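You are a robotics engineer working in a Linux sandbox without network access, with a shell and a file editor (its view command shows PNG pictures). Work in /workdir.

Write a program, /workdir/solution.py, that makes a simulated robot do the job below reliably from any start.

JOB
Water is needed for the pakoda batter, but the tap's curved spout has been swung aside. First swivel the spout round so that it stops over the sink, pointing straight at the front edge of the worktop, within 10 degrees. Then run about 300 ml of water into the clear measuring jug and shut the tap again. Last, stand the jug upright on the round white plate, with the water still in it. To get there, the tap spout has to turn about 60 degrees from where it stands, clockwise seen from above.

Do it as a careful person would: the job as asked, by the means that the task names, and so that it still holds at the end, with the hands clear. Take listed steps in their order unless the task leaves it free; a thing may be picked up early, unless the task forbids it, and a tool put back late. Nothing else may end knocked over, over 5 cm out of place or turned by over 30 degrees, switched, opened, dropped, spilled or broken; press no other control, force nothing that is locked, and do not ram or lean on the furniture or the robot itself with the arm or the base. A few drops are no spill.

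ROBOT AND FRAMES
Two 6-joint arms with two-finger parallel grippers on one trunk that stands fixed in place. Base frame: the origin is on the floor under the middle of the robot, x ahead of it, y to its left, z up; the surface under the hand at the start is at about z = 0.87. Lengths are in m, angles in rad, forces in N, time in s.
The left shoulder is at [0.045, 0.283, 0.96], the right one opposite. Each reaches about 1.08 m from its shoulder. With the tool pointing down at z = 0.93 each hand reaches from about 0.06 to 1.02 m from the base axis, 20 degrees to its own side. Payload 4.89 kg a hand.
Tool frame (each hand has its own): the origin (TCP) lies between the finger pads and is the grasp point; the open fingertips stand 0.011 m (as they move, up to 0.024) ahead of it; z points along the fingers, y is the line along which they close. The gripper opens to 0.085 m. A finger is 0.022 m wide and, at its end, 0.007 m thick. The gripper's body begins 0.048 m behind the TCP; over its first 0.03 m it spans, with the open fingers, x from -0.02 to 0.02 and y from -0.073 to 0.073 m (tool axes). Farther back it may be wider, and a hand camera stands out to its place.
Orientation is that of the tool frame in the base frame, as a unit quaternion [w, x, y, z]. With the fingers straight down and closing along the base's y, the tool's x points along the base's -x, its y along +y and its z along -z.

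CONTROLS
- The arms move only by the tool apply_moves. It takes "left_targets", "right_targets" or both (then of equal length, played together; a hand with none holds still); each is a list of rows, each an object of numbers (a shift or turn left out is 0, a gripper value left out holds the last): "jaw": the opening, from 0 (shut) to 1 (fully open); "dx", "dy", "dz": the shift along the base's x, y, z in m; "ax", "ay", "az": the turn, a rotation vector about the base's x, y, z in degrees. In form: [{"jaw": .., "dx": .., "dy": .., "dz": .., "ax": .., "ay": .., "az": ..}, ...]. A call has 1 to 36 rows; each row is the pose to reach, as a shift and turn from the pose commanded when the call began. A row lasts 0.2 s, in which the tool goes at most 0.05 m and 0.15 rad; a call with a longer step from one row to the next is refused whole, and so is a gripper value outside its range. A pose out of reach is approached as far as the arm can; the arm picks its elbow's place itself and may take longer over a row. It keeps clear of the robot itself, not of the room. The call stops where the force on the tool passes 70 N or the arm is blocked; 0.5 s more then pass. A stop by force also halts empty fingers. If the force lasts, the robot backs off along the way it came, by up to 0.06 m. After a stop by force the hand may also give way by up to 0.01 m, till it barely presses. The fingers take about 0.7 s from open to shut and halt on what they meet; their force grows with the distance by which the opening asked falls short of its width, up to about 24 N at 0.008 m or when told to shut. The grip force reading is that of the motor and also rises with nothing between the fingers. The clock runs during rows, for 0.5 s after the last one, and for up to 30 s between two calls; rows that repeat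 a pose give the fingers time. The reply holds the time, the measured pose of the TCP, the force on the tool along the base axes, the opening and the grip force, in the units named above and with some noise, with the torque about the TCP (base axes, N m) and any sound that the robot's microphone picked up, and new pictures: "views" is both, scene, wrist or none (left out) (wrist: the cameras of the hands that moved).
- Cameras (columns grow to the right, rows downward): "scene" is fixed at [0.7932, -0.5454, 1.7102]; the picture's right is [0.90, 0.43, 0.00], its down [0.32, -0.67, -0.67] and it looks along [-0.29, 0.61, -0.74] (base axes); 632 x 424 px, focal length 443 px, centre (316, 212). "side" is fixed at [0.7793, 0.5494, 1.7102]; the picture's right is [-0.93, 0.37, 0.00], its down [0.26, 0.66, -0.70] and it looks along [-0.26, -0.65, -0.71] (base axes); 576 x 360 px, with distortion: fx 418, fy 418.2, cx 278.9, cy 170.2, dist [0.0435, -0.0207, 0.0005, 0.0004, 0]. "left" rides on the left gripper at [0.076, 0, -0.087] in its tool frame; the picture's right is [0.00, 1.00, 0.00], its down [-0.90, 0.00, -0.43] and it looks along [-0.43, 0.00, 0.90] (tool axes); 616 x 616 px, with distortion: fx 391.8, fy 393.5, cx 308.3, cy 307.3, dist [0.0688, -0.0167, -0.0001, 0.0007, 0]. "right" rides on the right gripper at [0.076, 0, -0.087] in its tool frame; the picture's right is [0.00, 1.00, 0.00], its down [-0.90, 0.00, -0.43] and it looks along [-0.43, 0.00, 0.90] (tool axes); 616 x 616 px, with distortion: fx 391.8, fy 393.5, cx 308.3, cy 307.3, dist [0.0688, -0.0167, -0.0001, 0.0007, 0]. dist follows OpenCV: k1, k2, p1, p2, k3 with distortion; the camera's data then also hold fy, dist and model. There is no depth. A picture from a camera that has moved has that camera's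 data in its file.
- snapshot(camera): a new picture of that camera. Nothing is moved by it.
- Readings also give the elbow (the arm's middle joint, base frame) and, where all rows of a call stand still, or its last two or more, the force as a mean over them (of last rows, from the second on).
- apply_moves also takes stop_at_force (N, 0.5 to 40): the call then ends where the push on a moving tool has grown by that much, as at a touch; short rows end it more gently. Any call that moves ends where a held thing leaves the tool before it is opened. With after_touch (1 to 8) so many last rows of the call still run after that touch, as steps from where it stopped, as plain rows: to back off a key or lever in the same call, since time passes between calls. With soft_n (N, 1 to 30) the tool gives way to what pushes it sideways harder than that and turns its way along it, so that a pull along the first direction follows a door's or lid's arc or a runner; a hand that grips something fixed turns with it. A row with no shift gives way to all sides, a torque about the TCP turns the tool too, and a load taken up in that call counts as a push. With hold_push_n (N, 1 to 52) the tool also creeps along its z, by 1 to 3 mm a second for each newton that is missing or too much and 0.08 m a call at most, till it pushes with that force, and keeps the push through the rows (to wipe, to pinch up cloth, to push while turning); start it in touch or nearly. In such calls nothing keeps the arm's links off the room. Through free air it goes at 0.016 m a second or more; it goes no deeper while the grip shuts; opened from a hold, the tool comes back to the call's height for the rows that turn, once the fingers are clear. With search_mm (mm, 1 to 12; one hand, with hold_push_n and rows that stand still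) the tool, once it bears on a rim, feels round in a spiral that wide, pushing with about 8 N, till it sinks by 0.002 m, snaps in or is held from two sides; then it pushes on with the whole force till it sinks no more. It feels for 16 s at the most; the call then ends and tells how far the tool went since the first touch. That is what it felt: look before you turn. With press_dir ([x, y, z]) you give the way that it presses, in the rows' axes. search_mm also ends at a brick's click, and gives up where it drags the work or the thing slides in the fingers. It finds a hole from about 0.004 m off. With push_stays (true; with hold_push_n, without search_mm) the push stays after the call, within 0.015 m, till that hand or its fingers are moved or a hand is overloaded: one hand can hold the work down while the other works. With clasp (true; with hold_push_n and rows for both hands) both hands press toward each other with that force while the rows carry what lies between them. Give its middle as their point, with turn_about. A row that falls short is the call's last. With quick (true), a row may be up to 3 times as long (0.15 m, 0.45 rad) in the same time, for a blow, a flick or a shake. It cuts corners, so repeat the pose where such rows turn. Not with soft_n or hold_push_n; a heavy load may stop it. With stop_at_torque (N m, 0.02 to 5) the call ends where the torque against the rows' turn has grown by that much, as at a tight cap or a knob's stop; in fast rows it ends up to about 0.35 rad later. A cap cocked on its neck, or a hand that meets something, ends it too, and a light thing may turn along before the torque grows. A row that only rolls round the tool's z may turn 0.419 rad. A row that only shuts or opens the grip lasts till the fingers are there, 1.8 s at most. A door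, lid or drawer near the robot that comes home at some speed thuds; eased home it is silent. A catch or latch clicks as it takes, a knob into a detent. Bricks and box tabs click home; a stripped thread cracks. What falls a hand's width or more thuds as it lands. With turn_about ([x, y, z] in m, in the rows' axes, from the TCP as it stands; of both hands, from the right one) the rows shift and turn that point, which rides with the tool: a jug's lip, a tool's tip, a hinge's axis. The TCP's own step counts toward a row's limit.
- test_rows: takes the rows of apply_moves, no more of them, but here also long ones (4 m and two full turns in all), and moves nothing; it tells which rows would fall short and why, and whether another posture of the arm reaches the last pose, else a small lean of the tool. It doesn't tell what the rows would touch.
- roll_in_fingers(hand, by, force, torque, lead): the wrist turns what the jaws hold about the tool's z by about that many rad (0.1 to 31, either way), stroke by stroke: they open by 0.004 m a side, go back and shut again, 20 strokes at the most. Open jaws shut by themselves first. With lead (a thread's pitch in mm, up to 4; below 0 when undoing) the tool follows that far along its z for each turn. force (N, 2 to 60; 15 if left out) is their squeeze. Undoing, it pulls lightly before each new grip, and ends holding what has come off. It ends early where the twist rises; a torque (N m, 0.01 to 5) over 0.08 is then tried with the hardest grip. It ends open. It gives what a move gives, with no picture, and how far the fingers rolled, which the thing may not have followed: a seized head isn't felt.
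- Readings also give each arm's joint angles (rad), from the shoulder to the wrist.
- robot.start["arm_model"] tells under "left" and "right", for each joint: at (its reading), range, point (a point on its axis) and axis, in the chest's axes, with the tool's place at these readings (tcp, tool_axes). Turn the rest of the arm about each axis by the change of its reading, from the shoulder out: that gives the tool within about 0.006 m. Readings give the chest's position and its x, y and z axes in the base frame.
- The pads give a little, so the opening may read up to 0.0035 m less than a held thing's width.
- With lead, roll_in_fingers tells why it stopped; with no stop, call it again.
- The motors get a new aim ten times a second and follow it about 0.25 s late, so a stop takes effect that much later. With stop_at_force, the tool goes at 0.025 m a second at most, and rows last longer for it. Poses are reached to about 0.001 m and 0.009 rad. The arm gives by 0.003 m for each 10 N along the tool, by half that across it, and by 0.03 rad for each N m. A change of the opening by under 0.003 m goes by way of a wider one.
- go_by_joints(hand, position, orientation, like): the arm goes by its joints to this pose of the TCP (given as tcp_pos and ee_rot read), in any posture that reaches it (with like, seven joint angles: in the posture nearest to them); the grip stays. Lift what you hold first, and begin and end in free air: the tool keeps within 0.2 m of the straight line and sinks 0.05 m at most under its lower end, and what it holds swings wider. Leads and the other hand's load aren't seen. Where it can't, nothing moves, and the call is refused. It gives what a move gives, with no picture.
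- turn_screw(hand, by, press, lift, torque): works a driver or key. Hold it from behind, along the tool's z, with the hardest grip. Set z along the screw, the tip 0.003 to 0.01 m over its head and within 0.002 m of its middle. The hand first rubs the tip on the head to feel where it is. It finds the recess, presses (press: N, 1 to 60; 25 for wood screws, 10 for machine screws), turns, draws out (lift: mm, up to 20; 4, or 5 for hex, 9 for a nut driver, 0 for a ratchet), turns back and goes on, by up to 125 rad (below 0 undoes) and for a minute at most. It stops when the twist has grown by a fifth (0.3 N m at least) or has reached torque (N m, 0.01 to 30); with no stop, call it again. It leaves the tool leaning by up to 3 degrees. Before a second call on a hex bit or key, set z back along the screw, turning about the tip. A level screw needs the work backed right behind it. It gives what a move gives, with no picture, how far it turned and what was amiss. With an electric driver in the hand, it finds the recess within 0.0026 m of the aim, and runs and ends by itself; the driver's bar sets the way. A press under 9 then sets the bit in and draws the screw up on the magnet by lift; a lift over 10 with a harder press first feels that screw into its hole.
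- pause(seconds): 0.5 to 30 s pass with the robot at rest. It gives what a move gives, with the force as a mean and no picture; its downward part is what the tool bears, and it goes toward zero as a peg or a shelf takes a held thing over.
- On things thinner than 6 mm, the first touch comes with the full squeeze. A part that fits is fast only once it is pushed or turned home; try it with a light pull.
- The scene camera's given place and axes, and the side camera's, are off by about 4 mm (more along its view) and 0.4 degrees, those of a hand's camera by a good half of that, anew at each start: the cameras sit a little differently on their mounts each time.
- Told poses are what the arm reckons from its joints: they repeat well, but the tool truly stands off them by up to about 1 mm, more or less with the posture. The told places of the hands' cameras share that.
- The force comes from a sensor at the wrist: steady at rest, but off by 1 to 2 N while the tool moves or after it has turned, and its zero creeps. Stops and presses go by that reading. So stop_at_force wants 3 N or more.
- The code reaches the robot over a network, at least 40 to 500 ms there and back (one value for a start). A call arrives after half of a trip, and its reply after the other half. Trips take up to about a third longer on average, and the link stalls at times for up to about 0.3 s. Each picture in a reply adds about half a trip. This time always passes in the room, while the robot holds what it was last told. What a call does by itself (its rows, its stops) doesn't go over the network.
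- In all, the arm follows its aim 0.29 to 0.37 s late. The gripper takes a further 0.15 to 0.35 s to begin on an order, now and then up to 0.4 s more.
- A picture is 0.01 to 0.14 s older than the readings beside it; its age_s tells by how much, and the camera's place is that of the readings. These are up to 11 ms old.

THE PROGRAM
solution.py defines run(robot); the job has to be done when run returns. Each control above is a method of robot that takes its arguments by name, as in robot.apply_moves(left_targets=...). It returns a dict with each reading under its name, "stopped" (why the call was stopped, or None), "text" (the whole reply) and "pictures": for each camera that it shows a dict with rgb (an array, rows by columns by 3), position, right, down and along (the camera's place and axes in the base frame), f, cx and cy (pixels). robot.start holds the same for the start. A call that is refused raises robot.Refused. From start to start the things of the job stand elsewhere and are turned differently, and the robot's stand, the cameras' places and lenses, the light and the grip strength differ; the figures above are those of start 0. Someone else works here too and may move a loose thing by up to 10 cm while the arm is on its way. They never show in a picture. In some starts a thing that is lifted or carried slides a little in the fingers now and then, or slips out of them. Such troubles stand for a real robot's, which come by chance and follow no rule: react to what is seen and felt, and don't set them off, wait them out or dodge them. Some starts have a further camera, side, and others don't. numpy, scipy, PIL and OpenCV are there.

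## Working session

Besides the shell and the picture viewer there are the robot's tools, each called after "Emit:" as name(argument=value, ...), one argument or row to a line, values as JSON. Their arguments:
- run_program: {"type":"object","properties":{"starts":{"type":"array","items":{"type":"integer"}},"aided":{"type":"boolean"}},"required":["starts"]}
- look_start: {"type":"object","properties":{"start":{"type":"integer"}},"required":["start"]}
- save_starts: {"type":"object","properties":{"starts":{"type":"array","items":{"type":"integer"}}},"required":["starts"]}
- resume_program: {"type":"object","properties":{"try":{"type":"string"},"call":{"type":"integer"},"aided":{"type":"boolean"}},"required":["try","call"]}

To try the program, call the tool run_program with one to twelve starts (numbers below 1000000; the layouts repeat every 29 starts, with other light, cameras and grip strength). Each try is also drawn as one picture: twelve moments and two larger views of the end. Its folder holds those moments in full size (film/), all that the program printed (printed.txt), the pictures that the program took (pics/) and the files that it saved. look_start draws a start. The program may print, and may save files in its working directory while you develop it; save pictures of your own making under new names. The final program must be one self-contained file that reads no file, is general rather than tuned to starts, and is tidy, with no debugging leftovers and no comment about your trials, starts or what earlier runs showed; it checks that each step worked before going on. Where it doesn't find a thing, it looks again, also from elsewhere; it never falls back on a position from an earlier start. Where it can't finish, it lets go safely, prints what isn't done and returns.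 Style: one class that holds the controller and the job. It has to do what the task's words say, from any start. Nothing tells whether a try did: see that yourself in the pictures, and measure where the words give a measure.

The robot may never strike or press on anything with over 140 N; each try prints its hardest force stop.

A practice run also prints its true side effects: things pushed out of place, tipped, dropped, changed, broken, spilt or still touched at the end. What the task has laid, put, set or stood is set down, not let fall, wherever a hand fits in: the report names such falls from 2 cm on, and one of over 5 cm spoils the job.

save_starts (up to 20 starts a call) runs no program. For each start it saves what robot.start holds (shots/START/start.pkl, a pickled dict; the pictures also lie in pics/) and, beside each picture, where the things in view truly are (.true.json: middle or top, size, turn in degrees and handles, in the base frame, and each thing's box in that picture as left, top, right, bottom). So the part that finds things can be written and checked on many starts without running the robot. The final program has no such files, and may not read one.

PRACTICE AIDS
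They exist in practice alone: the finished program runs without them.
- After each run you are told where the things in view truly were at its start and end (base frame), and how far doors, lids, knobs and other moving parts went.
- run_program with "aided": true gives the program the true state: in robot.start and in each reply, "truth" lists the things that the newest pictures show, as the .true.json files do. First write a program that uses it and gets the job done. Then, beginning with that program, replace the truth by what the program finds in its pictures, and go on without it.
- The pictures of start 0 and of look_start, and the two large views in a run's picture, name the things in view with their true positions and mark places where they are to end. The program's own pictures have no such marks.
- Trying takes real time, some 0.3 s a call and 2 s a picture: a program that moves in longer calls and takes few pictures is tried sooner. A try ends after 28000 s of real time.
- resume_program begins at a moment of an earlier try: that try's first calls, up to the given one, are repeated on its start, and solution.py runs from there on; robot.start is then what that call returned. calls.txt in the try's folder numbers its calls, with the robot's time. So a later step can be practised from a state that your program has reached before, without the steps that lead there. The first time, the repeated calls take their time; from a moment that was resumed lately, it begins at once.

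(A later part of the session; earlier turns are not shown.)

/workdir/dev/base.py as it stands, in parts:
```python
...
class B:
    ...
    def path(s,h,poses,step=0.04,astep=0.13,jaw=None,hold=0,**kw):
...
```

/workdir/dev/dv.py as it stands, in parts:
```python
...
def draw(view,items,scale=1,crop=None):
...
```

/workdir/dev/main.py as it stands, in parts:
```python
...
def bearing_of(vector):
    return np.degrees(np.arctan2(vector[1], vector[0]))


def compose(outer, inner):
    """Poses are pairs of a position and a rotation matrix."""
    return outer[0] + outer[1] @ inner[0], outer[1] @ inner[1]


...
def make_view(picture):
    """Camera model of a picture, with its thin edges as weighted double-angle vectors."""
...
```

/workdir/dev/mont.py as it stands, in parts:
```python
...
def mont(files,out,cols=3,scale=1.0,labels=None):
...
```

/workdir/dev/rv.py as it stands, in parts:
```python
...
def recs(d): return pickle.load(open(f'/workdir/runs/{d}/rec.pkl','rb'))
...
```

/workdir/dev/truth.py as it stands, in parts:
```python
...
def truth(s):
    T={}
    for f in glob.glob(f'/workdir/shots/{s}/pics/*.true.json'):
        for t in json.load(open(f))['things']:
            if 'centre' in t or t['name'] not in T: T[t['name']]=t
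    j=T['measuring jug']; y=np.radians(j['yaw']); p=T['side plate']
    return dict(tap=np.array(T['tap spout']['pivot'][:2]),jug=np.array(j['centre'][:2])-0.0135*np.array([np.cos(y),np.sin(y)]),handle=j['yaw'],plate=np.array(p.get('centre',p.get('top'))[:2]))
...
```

```bash
cd /workdir; sed -n 420,1100p dev/main.py
```

```text
        self.commanded[hand] = self.pose(hand) if self.reply["stopped"] else poses[-1]
        return self.reply["stopped"]

    def move(self, hand, *waypoints, step=0.04, jaw=None, touch=None):
        """Go through the waypoints; with `touch` (N), stop at a touch and tell whether there was one."""
        poses = interpolate(self.commanded[hand], waypoints, step)
        poses.append(poses[-1])
        options = {} if touch is None else {"stop_at_force": touch}
        for first in range(0, len(poses), MAX_ROWS):
            stopped = self.play(hand, poses[first:first + MAX_ROWS], jaw, **options)
            if stopped and touch is None:
                raise RuntimeError(f"the {hand} hand was stopped: {stopped}")
            if stopped:
                return True
        self.commanded[hand] = self.pose(hand)
        if np.linalg.norm(self.pose(hand)[0] - poses[-1][0]) > 0.02:
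            raise RuntimeError(f"the {hand} hand fell short of its aim")
        return False

    def set_jaw(self, hand, opening):
        self.play(hand, [self.commanded[hand]] * 3, opening)
        return self.reply[hand + "_gripper_width"]

    def pause(self, seconds):
        self.reply = self.robot.pause(seconds=seconds)

    def look(self, *cameras):
        return [make_view(self.robot.snapshot(camera=name)["pictures"][name]) for name in cameras]

    def aim_camera(self, hand, eye, target):
        """Look at target from eye, or from as near to it as the arm comfortably reaches."""
        while reach_margin(hand, camera_pose(eye, target)) < 0.02:
            eye = eye + 0.01 * unit((SHOULDERS[hand] - eye) * [1, 1, 0])
        self.move(hand, camera_pose(eye, target), jaw=FULL_OPENING)

    def at_tap(self, x, y, z):
        return self.tap[0] + self.tap[1] @ [x, y, z]

    def watch_tap(self, shift=0.0):
        self.aim_camera("left", self.at_tap(-0.52, 0.25 - shift, 0.38 + shift / 2), self.at_tap(-0.12, -0.03, 0.12))

    def watch_worktop(self, shift=0.0):
        eye = np.array([0.36, -0.52, 1.27]) + shift * np.array([1.0, -0.6, 0.6])
        self.aim_camera("right", eye, self.at_tap(-0.31, -0.375, 0.03))

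    # ------------------------------------------------------------ the spout

    def find_tap(self):
        views = [make_view(picture) for picture in self.robot.start["pictures"].values()]
        places = grid(np.arange(0.65, 1.15, 0.012), np.arange(-0.2, 0.6, 0.012), span(9, 3))
        for side in (0.25, 0.05, 0.45):
            found, scores = locate(views, sink_outline, WORKTOP_Z, places)
            if scores.max() > 0.3:
                self.tap = np.array([found[0], found[1], WORKTOP_Z]), turn("z", found[2])
                self.watch_tap()
                views = self.look("left") + views
                found, scores = locate(views, sink_outline, WORKTOP_Z, [found])
                if scores[0] > 0.3:
                    self.tap = np.array([found[0], found[1], WORKTOP_Z]), turn("z", found[2])
                    return
            self.aim_camera("left", np.array([0.38, side + 0.1, 1.38]), np.array([0.72, side, WORKTOP_Z]))
            views = self.look("left", *self.room_cameras)
        raise RuntimeError("the sink was not found")

    def spout_angle(self):
        """Degrees by which the spout stands anticlockwise from pointing at the front edge."""
        for shift in (0.06, 0.12, 0.0):
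            views = self.look("left", "right", *self.room_cameras)
            angle, score = best_turn(views, spout_outline, self.tap, "z", span(99, 1.5))
            if score > 0.35:
                return angle
            self.watch_tap(shift)
        raise RuntimeError("the spout was not found")

    def spout_grip(self, angle):
        pipe = self.at_tap(*turn("z", angle) @ [-SPOUT_REACH, 0, SPOUT_BEND_Z - 0.015])
        return drawn_back((pipe, self.tap[1] @ pointing(20 + angle / 3, 32)), 0.004)

    def turn_spout(self):
        """Take the pipe loosely between the fingers and lead it round its pivot."""
        self.watch_worktop()
        angle = self.spout_angle()
        for _ in range(3):
            if abs(angle) <= 4:
                break
            self.move("right", drawn_back(self.spout_grip(angle), 0.12), jaw=FULL_OPENING)
            if not self.move("right", self.spout_grip(angle), touch=10):
                self.set_jaw("right", 2 * PIPE_RADIUS + 0.004)
                arc = np.linspace(angle, -0.7 * np.sign(angle), 2 + int(abs(angle) / 5))
                self.move("right", *map(self.spout_grip, arc[1:]))
                self.set_jaw("right", FULL_OPENING)
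            self.move("right", drawn_back(self.pose("right"), 0.12))
            angle = self.spout_angle()
        self.watch_worktop()
        if abs(angle) > 7:
            raise RuntimeError(f"the spout still stands {angle:.0f} degrees off")
        print(f"The spout stands {angle:.1f} degrees from straight.")

    # ------------------------------------------------------------ finding the jug and the plate

    def worktop_places(self):
        places = grid(np.arange(-0.56, 0.0, 0.012), np.arange(-0.8, -0.15, 0.012))
        return self.tap[0][:2] + places @ self.tap[1][:2, :2].T

    def find_plate(self, *hands):
        for shift in (0.08, 0.16, 0.0):
            views = self.look(*hands, *self.room_cameras)
            found, scores = locate(views, plate_outline, WORKTOP_Z, self.worktop_places())
            if np.sort(scores)[-2:].mean() > 0.45:
                self.plate = np.array([found[0], found[1], WORKTOP_Z + PLATE_FLAT_Z])
                return
            self.watch_worktop(shift)
        raise RuntimeError("the plate was not found")

    def jug_foot(self, views, near=None):
        """Where the jug stands upright: close to `near`, else on the worktop or in the sink. Or None."""
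        if near is None:
            in_sink = grid(np.arange(-0.38, -0.1, 0.012), span(0.18, 0.012))
            areas = [(WORKTOP_Z, self.worktop_places()),
                     (WORKTOP_Z + SINK_FLOOR_Z, self.tap[0][:2] + in_sink @ self.tap[1][:2, :2].T)]
        else:
            areas = [(near[2], near[:2] + grid(span(0.13, 0.01), span(0.13, 0.01)))]
        for height, places in areas:
            found, scores = locate(views, jug_body_outline, height, places)
            if scores.max() > 0.42:
                return np.array([found[0], found[1], height])
        return None

    def find_jug(self):
        """Pose of the standing jug, taken with the left camera close above it."""
        for shift in (0.0, 0.08, 0.16, 0.0):
            self.watch_worktop(shift)
            foot = self.jug_foot(self.look("right", "left", *self.room_cameras))
            if foot is None:
                self.watch_tap(shift + 0.08)
                continue
            jug = self.inspect_jug(foot)
            if jug is not None:
                return jug
        raise RuntimeError("the jug was not found standing upright")

    def inspect_jug(self, foot):
        eye = foot + self.tap[1] @ [-0.19, 0.14, 0.36]
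        if foot[2] < WORKTOP_Z - 0.05:
            eye = self.at_tap(-0.45, 0.1, 0.33)
        self.aim_camera("left", eye, foot + 0.07 * UP)
        for _ in range(6):
            views = self.look("left", "right", "scene")
            before, foot = foot, self.jug_foot(views[:1], foot)
            if foot is None:
                return None
            if np.linalg.norm(foot - before) < 0.012:
                handle, _ = best_turn(views, jug_outline, (foot, np.eye(3)), "z", np.arange(-180, 180, 4.0))
                return foot, turn("z", handle)
            self.pause(0.5)
        return None

    # ------------------------------------------------------------ holding the jug

    def spout_clearance(self, pose):
        """Gap between the left hand, with its wrist and camera, and the spout."""
        parts = np.vstack([np.linspace([0, 0, -0.07], [0, 0, -0.28], 8), CAMERA_PLACE])
        radii = np.append(np.linspace(0.045, 0.06, 8), 0.035)
        pipe = self.tap[0] + spout_line() @ self.tap[1].T
        distances = np.linalg.norm((pose[0] + parts @ pose[1].T)[:, None] - pipe, axis=2)
        return (distances - radii[:, None]).min() - PIPE_RADIUS

    def plan_pinch(self, jug):
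        """Pose of the hand in the jug's frame: as steep as the arm reaches, clear of handle and lip."""
        handle = bearing_of(jug[1][:, 0])
        for pitch, depth in ((90, 0.026), (80, 0.025), (70, 0.023), (60, 0.019), (50, 0.016)):
            choices = []
            for bearing, side in grid(np.arange(60, 235, 5), [1, -1]):
                free_wall = abs(wrap(2 * (bearing - handle))) / 2
                heading = wrap(bearing + 90 * side)
                at_wall = np.array([PINCH_RADIUS, 0, JUG_HEIGHT - depth]), turn("y", 4) @ pointing(90 * side, pitch)
                hand = compose((jug[0], turn("z", bearing)), at_wall)
                margin = reach_margin("left", raised(hand, 0.07))
                if free_wall >= 52 and -140 <= heading <= 60 and margin > 0.02 and self.spout_clearance(hand) > 0.005:
                    merit = 1000 * min(margin, 0.05) - 0.1 * abs(heading + 40) + 0.3 * min(free_wall, 75)
                    choices.append((merit, compose(inverse(jug), hand)))
            if choices:
                return max(choices, key=lambda choice: choice[0])[1]
        raise RuntimeError("the jug stands out of the left hand's reach")

    def fit_in_hand(self, view, seat, candidates, spread, likely):
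        """The jug's pose in the tool frame, as a shift and turn about the fingers from `seat`, and its match."""
        hand = self.pose("left")

        def pose_of(parameters):
            spins = Rotation.from_rotvec(parameters[:, 3:], degrees=True).as_matrix()
            return hand[0] + (spins @ seat[0] + parameters[:, :3]) @ hand[1].T, hand[1] @ spins @ seat[1]

        best, score = fit([view], held_jug_outline, pose_of, candidates, spread, 0.003, 3, np.array(likely))
        position, rotation = pose_of(best[None])
        return compose(inverse(hand), (position[0], rotation[0])), score

    def settle_over(self, jug, pinch):
        """Bring the open fingers over the rim; return the jug's pose once it stays put, None if it has left."""
        self.move("left", raised(compose(jug, pinch), 0.07), jaw=0.04)
        for attempt in range(4):
            foot = self.jug_foot(self.look("left"), jug[0])
            if foot is None or np.linalg.norm(foot - jug[0]) > 0.012:
                return None
            steady, jug = np.linalg.norm(foot - jug[0]) < 0.002, (foot, jug[1])
            if steady and attempt > 0:
                return jug
            self.pause(0.5)
        return None

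    def pinch(self, jug):
        """Try to take the jug by its wall; tell whether that worked."""
        pinch = self.plan_pinch(jug)
        jug = self.settle_over(jug, pinch)
        if jug is None:
            return False
        hand = compose(jug, pinch)
        self.move("left", raised(hand, 0.055))
        if not self.move("left", hand, touch=6):
            foot = self.jug_foot(self.look("left"), jug[0])
            if foot is not None and np.linalg.norm(foot - jug[0]) < 0.012 and 0.002 < self.set_jaw("left", 0) < 0.012:
                offsets = span(0.006, 0.003)
                seen, score = self.fit_in_hand(
                    self.look("left")[0], inverse(pinch), grid(offsets, offsets, offsets, [0], [0], span(8, 4)),
                    [0.002, 0.0015, 0.002, 1, 1, 1.5], [0.004, 0.003, 0.004, 1.5, 1.5, 5])
                if score > 0.35:
                    self.hold = SimpleNamespace(planned=inverse(pinch), first_seen=seen, seen=seen, view=None)
                    return True
        self.release_jug()
        return False

    def pick_jug(self):
        for _ in range(5):
            if self.pinch(self.find_jug()):
                self.move("left", raised(self.pose("left"), CARRY_HEIGHT), step=0.012)
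                self.check_hold()
                return
            self.move("left", raised(self.pose("left"), 0.06))
        raise RuntimeError("the jug could not be gripped")

    def jug_in_hand(self):
        """The jug's pose in the tool frame: as it was gripped, with the slide seen since."""
        return compose(compose(self.hold.seen, inverse(self.hold.first_seen)), self.hold.planned)

    def held_jug(self):
        return compose(self.pose("left"), self.jug_in_hand())

    def check_hold(self):
        """See that the jug is still in the fingers, and how far it has slid there."""
        for _ in range(2):
            self.hold.view = self.look("left")[0]
            slides = grid(span(0.012, 0.003), [0], np.arange(-0.003, 0.034, 0.003), [0], span(26, 2), span(3, 3))
            seen, score = self.fit_in_hand(self.hold.view, self.hold.first_seen, slides,
                                           [0.002, 0.0007, 0.002, 0.7, 1.5, 1.5], [0.01, 0.001, 0.015, 2, 15, 4])
            if self.reply["left_gripper_width"] < 0.0015:
                break
            if score > 0.33:
                self.hold.seen = seen
                return
            self.pause(0.5)
        raise RuntimeError("the jug has left the fingers")

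    def hand_for(self, foot, facing=None):
        """Hand pose that has the jug upright at `foot`, with the hand on the side given by `facing`."""
        in_hand = self.jug_in_hand()
        if facing is None:
            facing = bearing_of(self.pose("left")[0] - compose(self.held_jug(), (JUG_HEIGHT * UP, np.eye(3)))[0])
        hand = inverse(in_hand)
        return compose((foot, turn("z", facing - bearing_of(hand[0]))), hand)

    def carry(self, *feet, facing=None):
        self.move("left", *[self.hand_for(foot, facing) for foot in feet], step=0.025)
        self.check_hold()

    def set_jug_down(self, place):
        """Lower the jug, which hangs just above this place, until it stands; then let go."""
        self.move("left", self.hand_for(place + 0.014 * UP), step=0.008)
        if not self.move("left", self.hand_for(place - 0.016 * UP), step=0.002, touch=4):
            raise RuntimeError("the jug touched nothing on its way down")
        self.release_jug()

    def release_jug(self):
        self.set_jaw("left", 0.04)
        self.hold = None
        self.move("left", raised(self.pose("left"), 0.08), step=0.02)

    def over_sink(self, position):
        x, y, _ = self.tap[1].T @ (position - self.tap[0])
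        return -0.422 < x < -0.058 and abs(y) < 0.228

    def sink_facing(self):
        """Side of the jug on which the hand stays clear of the spout and of the other arm."""
        jug_side = self.jug_in_hand()[0][1] > 0
        return bearing_of(self.tap[1][:, 0]) + (190 if jug_side else 140)

    # ------------------------------------------------------------ the water

    def bring_under_tap(self):
        facing = self.sink_facing()
        entry, low = self.at_tap(*SINK_ENTRY), (SINK_FLOOR_Z + 0.03) * UP
        foot = self.held_jug()[0]
        if not self.over_sink(foot):
            x, y, _ = self.tap[1].T @ (foot - self.tap[0])
            if x > -0.18:
                self.carry(self.at_tap(-0.18, y, CARRY_HEIGHT))
            self.carry(entry + CARRY_HEIGHT * UP, facing=facing)
            self.carry(entry + low, facing=facing)
        outlet = self.at_tap(-SPOUT_REACH, 0, 0)
        for _ in range(3):
            self.carry(outlet + low + turn("z", facing) @ [0.022, 0, 0], facing=facing)
            mouth = compose(self.held_jug(), (JUG_HEIGHT * UP, np.eye(3)))[0]
            if np.linalg.norm((mouth - outlet)[:2]) < 0.032:
                return
        raise RuntimeError("the jug is not under the spout")

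    def lever_grip(self, angle):
        """Right hand's pose on the lever's pin; the hand keeps its pitch and rolls with the pin."""
        pin = self.tap[1] @ turn("y", -angle) @ UP
        for pitch in (30, 26, 22):
            fingers = self.tap[1] @ pointing(33, pitch)
            shut = self.at_tap(*LEVER_HUB + [0, -0.0065, 0.085]), fingers
            if reach_margin("right", drawn_back(shut, 0.01)) > 0.015:
                break
        closing = unit(np.cross(pin, fingers[:, 2]))
        rotation = np.column_stack([np.cross(closing, fingers[:, 2]), closing, fingers[:, 2]])
        return drawn_back((self.at_tap(*LEVER_HUB + [0, -0.0065, 0]) + 0.085 * pin, rotation), 0.01)

    def lever_angle(self):
        """How far the lever stands open, seen by the right hand in front of it."""
        for back in (0.07, 0.13, 0.10):
            hub = self.at_tap(*LEVER_HUB), self.tap[1]
            angle, score = best_turn(self.look("right"), lever_outline, hub, "y", np.arange(-42, 1, 1.0), 0.008, FINE)
            if score > 0.45:
                return -angle
            self.move("right", drawn_back(self.lever_grip(0), back))
        raise RuntimeError("the lever was not found")

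    def take_lever(self, angle):
        if self.move("right", self.lever_grip(angle), touch=10):
            self.move("right", drawn_back(self.pose("right"), 0.1))
            raise RuntimeError("the right hand met something on its way to the lever")
        self.on_lever = True
        if not 0.006 < self.set_jaw("right", 0) < 0.018:
            raise RuntimeError("the lever is not between the fingers")

    def work_lever(self, angles):
        """Lead the lever through these angles and press it shut, all in one call."""
        stopped = self.play("right", [self.lever_grip(angle) for angle in [*angles, 0.0] + [LEVER_PRESSED_SHUT] * 3])
        if stopped:
            raise RuntimeError(f"the lever did not follow: {stopped}")

    def press_lever_shut(self):
        self.play("right", interpolate(self.commanded["right"], [self.lever_grip(LEVER_PRESSED_SHUT)] * 3, 0.01))

    def leave_lever(self):
        self.set_jaw("right", 0.048)
        self.on_lever = False
        self.move("right", drawn_back(self.lever_grip(0), 0.1))

    def read_jug(self):
        """Water profile and weight (g, with a drifting zero) of the held jug."""
        self.pause(1.5)
        weight = -self.reply["left_mean force"][2] / 9.81 * 1000
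        self.check_hold()
        return water_profile(self.hold.view, compose(self.pose("left"), self.hold.seen)), weight

    def run_water(self):
        """Open the tap in timed spells, reading the level after each; return the empty jug's profile."""
        empty, weight = self.read_jug()
        if self.water > 0:
            self.water, empty = water_in(empty) or self.water, 0 * empty
        self.take_lever(0)
        for _ in range(6):
            missing = WANTED_ML - self.water
            if missing < 15:
                return empty
            angles = lever_angles((0.6 * missing if missing > 200 else missing) / self.flow)
            before, self.water = self.water, self.water + self.flow * angles.sum()
            self.work_lever(angles)
            profile, new_weight = self.read_jug()
            seen, weighed, weight = water_in(profile - empty), before + new_weight - weight, new_weight
            if seen is not None and min(abs(seen - self.water), abs(seen - weighed)) < 70:
                self.water = seen
            elif abs(weighed - self.water) > 90:
                self.water = weighed
            if self.water < before + 0.2 * self.flow * angles.sum() - 10:
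                raise RuntimeError("no water runs into the jug")
            if self.water - before > 80:
                self.flow = (self.water - before) / angles.sum()
        raise RuntimeError(f"the jug holds only about {self.water:.0f} ml")

    def fill_jug(self):
        self.bring_under_tap()
        far = raised(drawn_back(self.lever_grip(0), 0.25), 0.05)
        self.move("right", far, drawn_back(self.lever_grip(0), 0.1), jaw=0.048)
        try:
            self.lever_angle()
            empty = self.run_water()
            self.leave_lever()
            self.make_sure_tap_is_shut(empty)
        finally:
            if self.on_lever:
                self.press_lever_shut()
                self.leave_lever()
            self.move("right", far)
        print(f"The jug holds about {self.water:.0f} ml and the tap is shut.")

    def make_sure_tap_is_shut(self, empty):
        """The lever has to stand upright and the level has to stay."""
        for _ in range(3):
            before = water_in(self.read_jug()[0] - empty)
            angle = self.lever_angle()
            self.pause(2.0)
            after = water_in(self.read_jug()[0] - empty)
            rising = None not in (before, after) and after - before > 7
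            if angle < 10 and not rising:
                return
            self.take_lever(angle if angle >= 10 else 2.0)
            self.press_lever_shut()
            self.leave_lever()
        raise RuntimeError("the tap does not shut")

    # ------------------------------------------------------------ the plate

    def jug_is_on_plate(self):
        """Look from the side whether the jug stands upright in the middle of the plate."""
        for shift in (0.0, 0.1):
            self.watch_worktop(shift)
            self.find_plate("right", "left")
            foot = self.jug_foot(self.look("right", "left", "scene"), self.plate)
            if foot is not None:
                return np.linalg.norm(foot - self.plate) < 0.02
        return False

    def stand_jug_on_plate(self):
        self.watch_worktop()
        height = WORKTOP_Z + PLATE_RIM_Z + 0.022
        foot = self.held_jug()[0]
        if self.over_sink(foot):
            entry = self.at_tap(*SINK_ENTRY)
            self.carry(*[np.array([entry[0], entry[1], z]) for z in (foot[2], height)], facing=self.sink_facing())
        self.find_plate("right")
        for _ in range(5):
            self.carry(np.array([self.plate[0], self.plate[1], height]))
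            before = self.plate
            self.find_plate("right", "left")
            hanging = self.held_jug()
            if np.linalg.norm(self.plate - before) < 0.006 and np.linalg.norm((hanging[0] - before)[:2]) < 0.006:
                break
        self.set_jug_down(self.plate)
        self.aim_camera("left", self.plate + self.tap[1] @ [-0.06, 0.22, 0.38], self.plate + 0.05 * UP)
        if not self.jug_is_on_plate():
            raise RuntimeError("the jug does not stand in the middle of the plate")
        print("The jug stands on the plate.")

    # ------------------------------------------------------------ the job

    def let_go_safely(self):
        """Stand a jug that is still held on what lies below it, and lift the left hand clear."""
        if self.hold is not None and self.reply["left_gripper_width"] > 0.0015:
            foot = self.held_jug()[0]
            floor = WORKTOP_Z + (SINK_FLOOR_Z if self.over_sink(foot) else 0.0)
            self.move("left", self.hand_for(np.array([foot[0], foot[1], floor - 0.03])), step=0.003, touch=4)
        if self.hold is not None:
            self.release_jug()
        hand = self.pose("left")
        if self.over_sink(hand[0]) and hand[0][2] < WORKTOP_Z + 0.15:
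            self.move("left", (self.at_tap(-0.36, 0.0, 0.12), hand[1]), (self.at_tap(-0.42, 0.05, 0.25), hand[1]))

    def do_remaining_steps(self):
        if self.tap is None:
            self.find_tap()
        if "turn the spout" in self.to_do:
            self.turn_spout()
            self.to_do.remove("turn the spout")
        self.pick_jug()
        if "fill the jug" in self.to_do:
            self.fill_jug()
            self.to_do.remove("fill the jug")
        self.stand_jug_on_plate()
        self.to_do.remove("stand the jug on the plate")

    def run(self):
        for _ in range(4):
            try:
                self.do_remaining_steps()
                return
            except (RuntimeError, self.robot.Refused) as trouble:
                print(f"Trouble: {trouble}.")
            try:
                self.let_go_safely()
            except (RuntimeError, self.robot.Refused) as trouble:
                print(f"Trouble while letting go: {trouble}.")
                break
        print("Not done: " + ", ".join(self.to_do) + ".")


def run(robot):
    JugFiller(robot).run()
```

```bash
cd /workdir; cat dev/hook.py; cat dev/dv.py; cat dev/lev.py; cat dev/truth.py; ls runs | tail -30; cat runs/011_*51*/log.txt
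```

```text
# ======== dev hook ========
import pickle as _pk, time as _t, functools as _ft
np.set_printoptions(precision=4,suppress=True,linewidth=200)
_REC=[]; _S={}
def _log(*a):
    with open('log.txt','a') as f: print('[%5.1f]'%_S['j'].reply.get('time_s',-1),*a,file=f)
def _wrapf(name,fmt):
    f=globals()[name]
    def g(*a,**k):
        r=f(*a,**k); _log(name,*fmt(a,r)); return r
    globals()[name]=g
_wrapf('locate',lambda a,r:(a[1].__name__,round(a[2],3),r[0],r[1].round(2)))
_wrapf('best_turn',lambda a,r:(a[1].__name__,r[0],round(r[1],2)))
_wrapf('water_in',lambda a,r:(r and round(r),'peak %.3f'%a[0].max()))
_wrapf('lever_angles',lambda a,r:(round(a[0]),len(r)))
def _wrapm(name,fmt):
    f=getattr(JugFiller,name)
    def g(s,*a,**k):
        r=f(s,*a,**k); o=fmt(s,a,r)
        if o is not None: _log(name,*o)
        return r
    setattr(JugFiller,name,g)
def _ih(s,a,r):
    d=compose(r[0],inverse(a[1])); return (d[0]*1000).round(0),Rotation.from_matrix(d[1]).as_rotvec(degrees=True).round(0),round(r[1],2),'w',s.reply['left_gripper_width']
_wrapm('fit_in_hand',_ih)
_wrapm('read_jug',lambda s,a,r:('weight',round(r[1])))
_wrapm('play',lambda s,a,r:(a[0],r[:110],s.reply[a[0]+'_ft_force']) if r else (a[0],[l for l in s.reply['text'].split('\n') if 'reach' in l]) if 'reach' in s.reply['text'] else None)
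_wrapm('work_lever',lambda s,a,r:(s.reply.get('right_mean force'),s.reply['right_gripper_width']))
_wrapm('take_lever',lambda s,a,r:(s.reply.get('right_mean force'),s.reply['right_gripper_width']))
_wrapm('plan_pinch',lambda s,a,r:('bearing %.0f pitch %.0f heading %.0f'%(bearing_of(a[0][1]@r[0])%360,np.degrees(np.arcsin(-r[1][2,2])),bearing_of(a[0][1]@r[1]@[1,0,0]*-1)),))
_wrapm('set_jug_down',lambda s,a,r:(a[0],))
def _look(s,*cams):
    out=[]
    for c in cams:
        r=s.robot.snapshot(camera=c); out.append(make_view(r['pictures'][c]))
        import inspect; st=[f.function for f in inspect.stack()[1:4]]
        _REC.append(dict(tag=st[0],stack=st,cam=c,pic=r['pictures'][c],last={k:v for k,v in s.reply.items() if k not in('pictures','truth')},hold=s.hold and dict(seen=s.hold.seen,first=s.hold.first_seen,planned=s.hold.planned)))
    return out
JugFiller.look=_look
def run(robot):
    j=_S['j']=JugFiller(robot)
    try:
        j.run()
        if not j.to_do:
            j.move('right',camera_pose(j.plate+[-0.1,-0.22,0.17],j.plate+[0,0,0.05])); j.look('right'); _REC[-1]['tag']='level'
    finally:
        _log('cpu',_t.process_time(),'pictures',len(_REC)); _pk.dump(_REC,open('rec.pkl','wb'))
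import sys; sys.path.insert(0,'/workdir/dev')
from main import *; from truth import truth,start; from rv import recs; from mont import mont
import time
np.set_printoptions(precision=3,suppress=True,linewidth=200)
def draw(view,items,scale=1,crop=None):
    im=cv2.resize(view.rgb[...,::-1].astype(np.uint8),None,fx=scale,fy=scale,interpolation=cv2.INTER_CUBIC); allp=[]
    for outline,p,R in items:
        P,_=placed(outline,view,np.array(p,float).reshape(1,3),np.array(R).reshape(1,3,3)); px=(project(view,P)[0]+0.5)*scale-0.5; allp.append(px)
        for u,v in px: cv2.circle(im,(int(round(u)),int(round(v))),1,(0,0,255),-1)
    if crop:
        px=np.vstack(allp); px=px[(px>0).all(1)&(px<im.shape[1]).all(1)]; c=((px.min(0)+px.max(0))/2).astype(int); c=np.clip(c,crop//2,np.array(im.shape[1::-1])-crop//2)
        im=im[c[1]-crop//2:c[1]+crop//2,c[0]-crop//2:c[0]+crop//2]
    return im
RUNS=['007_start2','007_start6']+['008_start%d'%i for i in (1,3,4,5,7,8,9,10)]
def get(R,key,k=-1): return [r for r in R if r['tag']+':'+r['cam']==key][k]
def tj(r):
    t=[t for t in r['truth'] if t['name']=='measuring jug'][0]; y=np.radians(t['yaw'])
    return np.array([t['centre'][0]-0.0135*np.cos(y),t['centre'][1]-0.0135*np.sin(y),t['yaw'],t['foot_top_z'][0],t['tilt']])
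import sys,glob,pickle,os,re; sys.path.insert(0,'/workdir/dev')
from dv import *
ims=[];L=[]
for d in sorted(sum([glob.glob('/workdir/runs/%s*'%a) for a in sys.argv[1:]],[])):
    r=pickle.load(open(d+'/rec.pkl','rb'))[-1]
    if r['tag']!='level': print(d,'no level picture'); continue
    v=make_view(r['pic']); c=v.eye+[0.1,0.22,-0.17]
    po=lambda q:(c+q,turn('z',0*q[:,0]))
    q,sc=fit([v],jug_body_outline,po,grid(span(0.02,0.004),span(0.02,0.004),span(0.006,0.003)),[0.002]*3,0.003,3); J=c+q
    b=bearing_of(v.eye-J); H=np.arange(0.07,-0.005,-0.00025)[:,None]
    def un(a,inner): return sample(v.rgb,project(v,J+round_points(b+a,jug_radius(H)-inner,H)))
    im=un(np.linspace(-60,60,260),0.0017); g=np.log(im[...,0]+5)
    s=np.median(gaussian_filter1d(gaussian_filter1d(g,3,axis=1),3,axis=0,order=1),axis=1); s[(H[:,0]<0.025)|(H[:,0]>0.062)]=-1; h=H[s.argmax(),0]
    im=im[...,::-1]; lo,hi=np.percentile(im[:,50:-50].mean(2),[3,97]); im=np.clip((im-lo)/(hi-lo)*200+30,0,255).astype(np.uint8).copy()
    for hh,col in((0.0355,(0,0,255)),(0.0417,(0,255,0)),(0.051,(0,0,255)),(0,(0,255,255))): k=int((0.07-hh)/0.00025); im[k,:25]=im[k,-25:]=col
    ml=np.interp(h,JUG_MARK_HEIGHTS,JUG_MARK_ML); n=os.path.basename(d); ims.append(im); L.append('%s %.0f'%(n[4:],ml))
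    print(n,'side view %.0f ml'%ml,'fit %.2f'%sc,'| program:',re.findall(r'holds about (\d+)',open(d+'/printed.txt').read()))
mont(ims,'/workdir/v.png',6,1,L)
import pickle, json, glob, numpy as np
def truth(s):
    T={}
    for f in glob.glob(f'/workdir/shots/{s}/pics/*.true.json'):
        for t in json.load(open(f))['things']:
            if 'centre' in t or t['name'] not in T: T[t['name']]=t
    j=T['measuring jug']; y=np.radians(j['yaw']); p=T['side plate']
    return dict(tap=np.array(T['tap spout']['pivot'][:2]),jug=np.array(j['centre'][:2])-0.0135*np.array([np.cos(y),np.sin(y)]),handle=j['yaw'],plate=np.array(p.get('centre',p.get('top'))[:2]))
def start(s): return pickle.load(open(f'/workdir/shots/{s}/start.pkl','rb'))
004_start0
005_start0
006_start0
006_start29
006_start58
007_start2
007_start6
008_start1
008_start10
008_start3
008_start4
008_start5
008_start7
008_start8
008_start9
009_start3
010_start31
010_start32
011_start40
011_start41
011_start42
011_start43
011_start44
011_start45
011_start46
011_start47
011_start48
011_start49
011_start50
011_start51
[  0.0] locate sink_outline 0.87 [ 0.9128  0.1588 -0.118 ] [0.42 0.21 0.48 0.67]
[  5.5] locate sink_outline 0.87 [ 0.912   0.159  -0.1998] [0.51 0.42 0.21 0.48 0.67]
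[  8.9] best_turn spout_outline 60.0 0.49
[ 29.3] best_turn spout_outline -1.5 0.63
[ 36.1] locate jug_body_outline 0.87 [ 0.6739 -0.1953] [0.78 0.63 0.83 0.73]
[ 41.4] locate jug_body_outline 0.87 [ 0.6744 -0.1917] [0.54]
[ 41.4] best_turn jug_outline -88.0 0.69
[ 41.4] plan_pinch bearing 160 pitch 86 heading -110
[ 46.0] locate jug_body_outline 0.87 [ 0.6408 -0.1634] [0.48]
[ 48.9] locate jug_body_outline 0.87 [ 0.7305 -0.2031] [0.77 0.51 0.85 0.75]
[ 53.7] locate jug_body_outline 0.87 [ 0.7307 -0.2   ] [0.53]
[ 53.7] best_turn jug_outline -84.0 0.7
[ 53.7] plan_pinch bearing 175 pitch 79 heading -96
[ 57.7] locate jug_body_outline 0.87 [ 0.7319 -0.2018] [0.47]
[ 59.3] locate jug_body_outline 0.87 [ 0.7319 -0.2017] [0.47]
[ 64.0] locate jug_body_outline 0.87 [ 0.7316 -0.2013] [0.45]
[ 66.4] fit_in_hand [ 3.  0. -8.] [ 0. -0.  4.] 0.65 w 0.0045
[ 68.5] fit_in_hand [1. 1. 1.] [ 0. -0.  1.] 0.64 w 0.0045
[ 72.9] fit_in_hand [-2.  0.  2.] [-0. -3. -2.] 0.66 w 0.0036
[ 76.3] fit_in_hand [-1.  0.  1.] [-0. -3. -2.] 0.62 w 0.0036
[ 78.9] fit_in_hand [-2.  0.  1.] [-0. -3. -2.] 0.67 w 0.0036
[ 84.2] best_turn lever_outline -3.0 1.02
[ 86.7] fit_in_hand [-2. -0.  1.] [-0. -2. -2.] 0.65 w 0.0036
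[ 86.7] read_jug weight 171
[ 94.6] take_lever [0.32, -3.12, 0.04] 0.0117
[ 94.6] lever_angles 529 29
[101.9] work_lever [-12.71, -6.19, -0.48] 0.0111
[104.1] fit_in_hand [-1. -0.  1.] [-0. -3. -2.] 0.68 w 0.0036
[104.1] read_jug weight 317
[104.1] water_in None peak 0.005
[104.1] lever_angles 353 20
[110.4] work_lever [-10.97, -2.67, 0.73] 0.0111
[112.6] fit_in_hand [-1.  0.  2.] [-0. -3. -2.] 0.67 w 0.0036
[112.6] read_jug weight 496
[112.6] water_in 343 peak 0.121
[119.4] fit_in_hand [-1.  0.  2.] [-0. -3. -2.] 0.67 w 0.0036
[119.4] read_jug weight 465
[119.4] water_in 331 peak 0.127
[119.4] best_turn lever_outline -3.0 1.0
[125.3] fit_in_hand [-1.  0.  2.] [ 0. -3. -2.] 0.67 w 0.0036
[125.3] read_jug weight 463
[125.3] water_in 333 peak 0.128
[135.0] fit_in_hand [-1.  0.  1.] [-0. -3. -2.] 0.64 w 0.0036
[135.0] locate plate_outline 0.87 [ 0.4737 -0.2033] [0.94 0.93 0.94]
[140.5] fit_in_hand [-0.  1.  2.] [ 0. -3. -1.] 0.38 w 0.0036
[140.5] locate plate_outline 0.87 [ 0.4738 -0.2036] [0.7  0.36 0.75 0.74]
[147.0] play left stopped in row 11 (left hand): the force on the tool changed by as much as was asked; the commanded pose now l [0.2, 0.6, -2.3]
[150.7] set_jug_down [ 0.4738 -0.2036  0.876 ]
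[153.8] locate plate_outline 0.87 [ 0.4748 -0.2035] [0.8  0.46 0.73 0.82]
[153.8] locate jug_body_outline 0.876 [ 0.4751 -0.2069] [0.66 0.4  0.47]
[158.4] cpu 18.534168826 pictures 56
```

```bash
cd /workdir; cat dev/rv.py; cat dev/mont.py; grep -h -E "water_in|lever_angles|plan_pinch|read_jug" runs/011_start4[0-9]/log.txt | cut -c1-70 | paste -sd' ' | sed 's/plan_pinch/\n&/g; s/\[ *[0-9.]*\]//g; s/read_jug weight/w/g; s/water_in/W/g; s/lever_angles/LA/g; s/  */ /g'; python3 - <<'E'
import sys; sys.path.insert(0,'dev')
from dv import *
import glob
for s in range(29):
    try:
        t=truth(s); print(s,t['tap'],t['jug'],round(t['handle']),t['plate'])
    except Exception as e: print(s,'n/a')
E
```

```text
import sys,pickle; sys.path.insert(0,'/workdir/dev')
from mont import mont
def recs(d): return pickle.load(open(f'/workdir/runs/{d}/rec.pkl','rb'))
if __name__=='__main__':
    R=recs(sys.argv[1]); tags=sys.argv[4:]
    R=[r for r in R if not tags or r['tag'] in tags or r['tag']+':'+r['cam'] in tags]
    mont([r['pic']['rgb'][...,::-1].copy() for r in R],'/workdir/v.png',int(sys.argv[2]),float(sys.argv[3]),[r['tag']+':'+r['cam'] for r in R])
import sys, cv2, numpy as np
def mont(files,out,cols=3,scale=1.0,labels=None):
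    ims=[cv2.imread(f) if isinstance(f,str) else f for f in files]
    ims=[cv2.resize(i,None,fx=scale,fy=scale,interpolation=cv2.INTER_AREA if scale<1 else cv2.INTER_CUBIC) for i in ims]
    H=max(i.shape[0] for i in ims); W=max(i.shape[1] for i in ims); o=[]
    for k,(f,i) in enumerate(zip(files,ims)):
        c=np.zeros((H,W,3),np.uint8); c[:i.shape[0],:i.shape[1]]=i
        l=labels[k] if labels else ('/'.join(f.split('/')[-3::2]) if isinstance(f,str) else str(k))
        cv2.putText(c,l,(5,15),0,0.5,(0,0,255),1); o.append(c)
    while len(o)%cols: o.append(np.zeros_like(o[0]))
    cv2.imwrite(out,np.vstack([np.hstack(o[i:i+cols]) for i in range(0,len(o),cols)]))
if __name__=='__main__':
    mont(sys.argv[4:],sys.argv[1],int(sys.argv[2]),float(sys.argv[3]))
 
plan_pinch bearing 160 pitch 86 heading -110 w 165 LA 529 29 w 362 W 219 peak 0.128 LA 197 12 w 398 W 290 peak 0.140 w 459 W 262 peak 0.163 w 442 W 264 peak 0.160 
plan_pinch bearing 175 pitch 86 heading -95 
plan_pinch bearing 175 pitch 86 heading -95 w 137 LA 529 29 w 315 W 180 peak 0.152 LA 354 20 w 446 W 306 peak 0.158 w 446 W 302 peak 0.163 w 458 W 302 peak 0.161 
plan_pinch bearing 95 pitch 86 heading 5 w 172 LA 529 29 w 321 W 193 peak 0.118 LA 292 17 w 408 W 292 peak 0.127 w 402 W 282 peak 0.152 w 413 W 282 peak 0.151 
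plan_pinch bearing 185 pitch 86 heading -85 w 135 LA 529 29 w 393 W 191 peak 0.123 LA 300 17 w 481 W 310 peak 0.116 w 444 W 298 peak 0.128 w 432 W 298 peak 0.127 
plan_pinch bearing 180 pitch 86 heading -90 w 106 LA 529 29 w 283 W 184 peak 0.186 LA 336 19 w 346 W 298 peak 0.168 w 352 W 298 peak 0.163 w 345 W 298 peak 0.176 
plan_pinch bearing 95 pitch 70 heading 6 w 391 LA 529 29 w 511 W 193 peak 0.022 LA 292 17 w 638 W 300 peak 0.021 w 640 W 300 peak 0.020 w 651 W 300 peak 0.020 
plan_pinch bearing 100 pitch 86 heading 10 w 76 LA 529 29 w 210 W 164 peak 0.128 LA 439 24 w 358 W 296 peak 0.132 w 348 W 286 peak 0.158 w 346 W 288 peak 0.155 
plan_pinch bearing 75 pitch 86 heading -15 w 469 LA 529 29 w 636 W 205 peak 0.112 LA 245 15 w 743 W 296 peak 0.121 w 713 W 304 peak 0.129 w 710 W 284 peak 0.130 
plan_pinch bearing 75 pitch 86 heading -15 
plan_pinch bearing 60 pitch 86 heading -30 w 227 LA 529 29 w 397 W 213 peak 0.148 LA 217 13 w 541 W 290 peak 0.133 w 561 W 294 peak 0.156 w 563 W 294 peak 0.158 
plan_pinch bearing 130 pitch 86 heading 40 w 146 LA 529 29 w 363 W 195 peak 0.145 LA 284 17 w 446 W 313 peak 0.130 w 477 W 319 peak 0.155 w 483 W 296 peak 0.155
0 [0.91  0.205] [ 0.705 -0.132] -113 [ 0.459 -0.161]
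1 [0.91  0.155] [ 0.713 -0.191] 180 [ 0.487 -0.199]
2 [0.96  0.155] [ 0.796 -0.184] -102 [ 0.55 -0.21]
3 [0.86  0.205] [ 0.703 -0.189] 153 [ 0.423 -0.151]
4 [0.86  0.205] [ 0.709 -0.15 ] -177 [ 0.45 -0.16]
5 [0.96  0.155] [ 0.796 -0.178] -147 [ 0.503 -0.211]
6 [0.96  0.255] [ 0.776 -0.099] 165 [ 0.533 -0.091]
7 [0.91  0.155] [ 0.709 -0.187] 1 [ 0.5  -0.21]
8 [0.91  0.255] [ 0.73  -0.071] -103 [ 0.5  -0.11]
9 [0.86  0.205] [ 0.689 -0.171] 96 [ 0.45 -0.16]
10 [0.91  0.155] [ 0.729 -0.234] 91 [ 0.478 -0.219]
11 [0.91  0.205] [ 0.74  -0.141] -75 [ 0.529 -0.16 ]
12 [0.91  0.155] [ 0.708 -0.186] -61 [ 0.455 -0.202]
13 [0.86  0.155] [ 0.672 -0.176] -25 [ 0.427 -0.201]
14 [0.91  0.205] [ 0.689 -0.149] -100 [ 0.5  -0.16]
15 [0.86  0.155] [ 0.679 -0.195] -57 [ 0.454 -0.196]
16 [0.91  0.155] [ 0.751 -0.205] -144 [ 0.466 -0.205]
17 [0.91  0.205] [ 0.685 -0.162] 4 [ 0.469 -0.155]
18 [0.86  0.255] [ 0.709 -0.084] 178 [ 0.399 -0.122]
19 [0.86  0.205] [ 0.647 -0.17 ] -15 [ 0.403 -0.143]
20 [0.86  0.155] [ 0.695 -0.188] -141 [ 0.416 -0.203]
21 [0.86  0.255] [ 0.703 -0.099] 146 [ 0.45 -0.11]
22 [0.91  0.155] [ 0.673 -0.196] -87 [ 0.473 -0.204]
23 [0.91  0.205] [ 0.72 -0.17] -90 [ 0.521 -0.161]
24 [0.96  0.155] [ 0.764 -0.168] -16 [ 0.55 -0.21]
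25 [0.86  0.255] [ 0.685 -0.15 ] 174 [ 0.45 -0.11]
26 [0.91  0.205] [ 0.641 -0.167] -84 [ 0.442 -0.164]
27 [0.91  0.155] [ 0.75  -0.212] -111 [ 0.5  -0.21]
28 [0.91  0.205] [ 0.73  -0.149] 105 [ 0.5  -0.16]
```

```bash
cd /workdir; cat > dev/t1.py <<'E'
from dv import *
def hand(r):
    w,x,y,z=r['last']['left_ee_rot']; return np.array(r['last']['left_tcp_pos']),Rotation.from_quat([x,y,z,w]).as_matrix()
def reads(run):
    R=recs(run); out=[]
    for i,r in enumerate(R):
        if r['tag']=='check_hold' and r['stack'][1]=='read_jug':
            nxt=[q for q in R[i+1:] if q['hold']][0]
            out.append((r,nxt['hold']))
    return out
if __name__=='__main__':
    ims=[];L=[]
    for run,ks in (('011_start40',(2,3)),('011_start51',(1,2))):
        o=reads(run)
        for k in ks:
            r,h=o[k]; v=make_view(r['pic']); J=compose(hand(r),h['seen'])
            ims.append(draw(v,[(held_jug_outline,*J)])); L.append(f'{run} {k}')
    mont(ims,'/workdir/v.png',2,1,L)
E
cd dev; python3 t1.py
```

```text
(no output)
```

View /workdir/v.png

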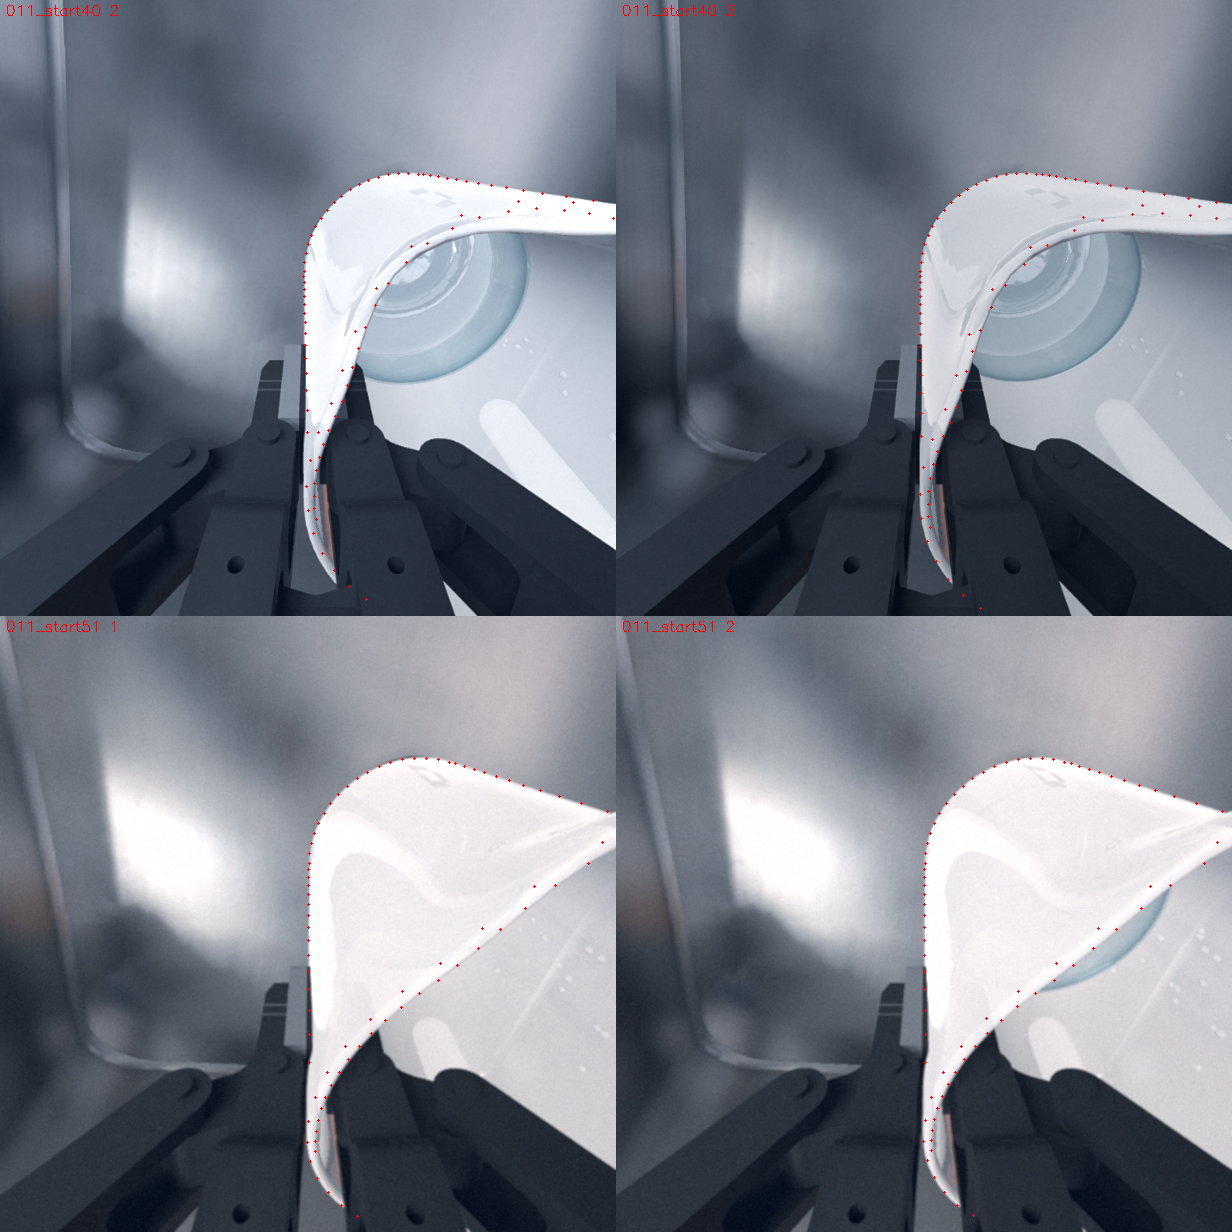

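```bash
cd /workdir/dev; cat > t2.py <<'E'
from t1 import *
ims=[];L=[]
for s in range(40,52):
    run='011_start%d'%s; o=reads(run); r,h=o[1]; v=make_view(r['pic']); J=compose(hand(r),h['seen'])
    eye=J[1].T@(v.eye-J[0])
    ims.append(draw(v,[(held_jug_outline,*J)])[100:,200:]); L.append(f'{s} b{bearing_of(eye)%360:.0f} r{np.hypot(*eye[:2])*1000:.0f} z{eye[2]*1000:.0f}')
mont(ims,'/workdir/v.png',4,0.85,L)
E
python3 t2.py
```

```text
(no output)
```

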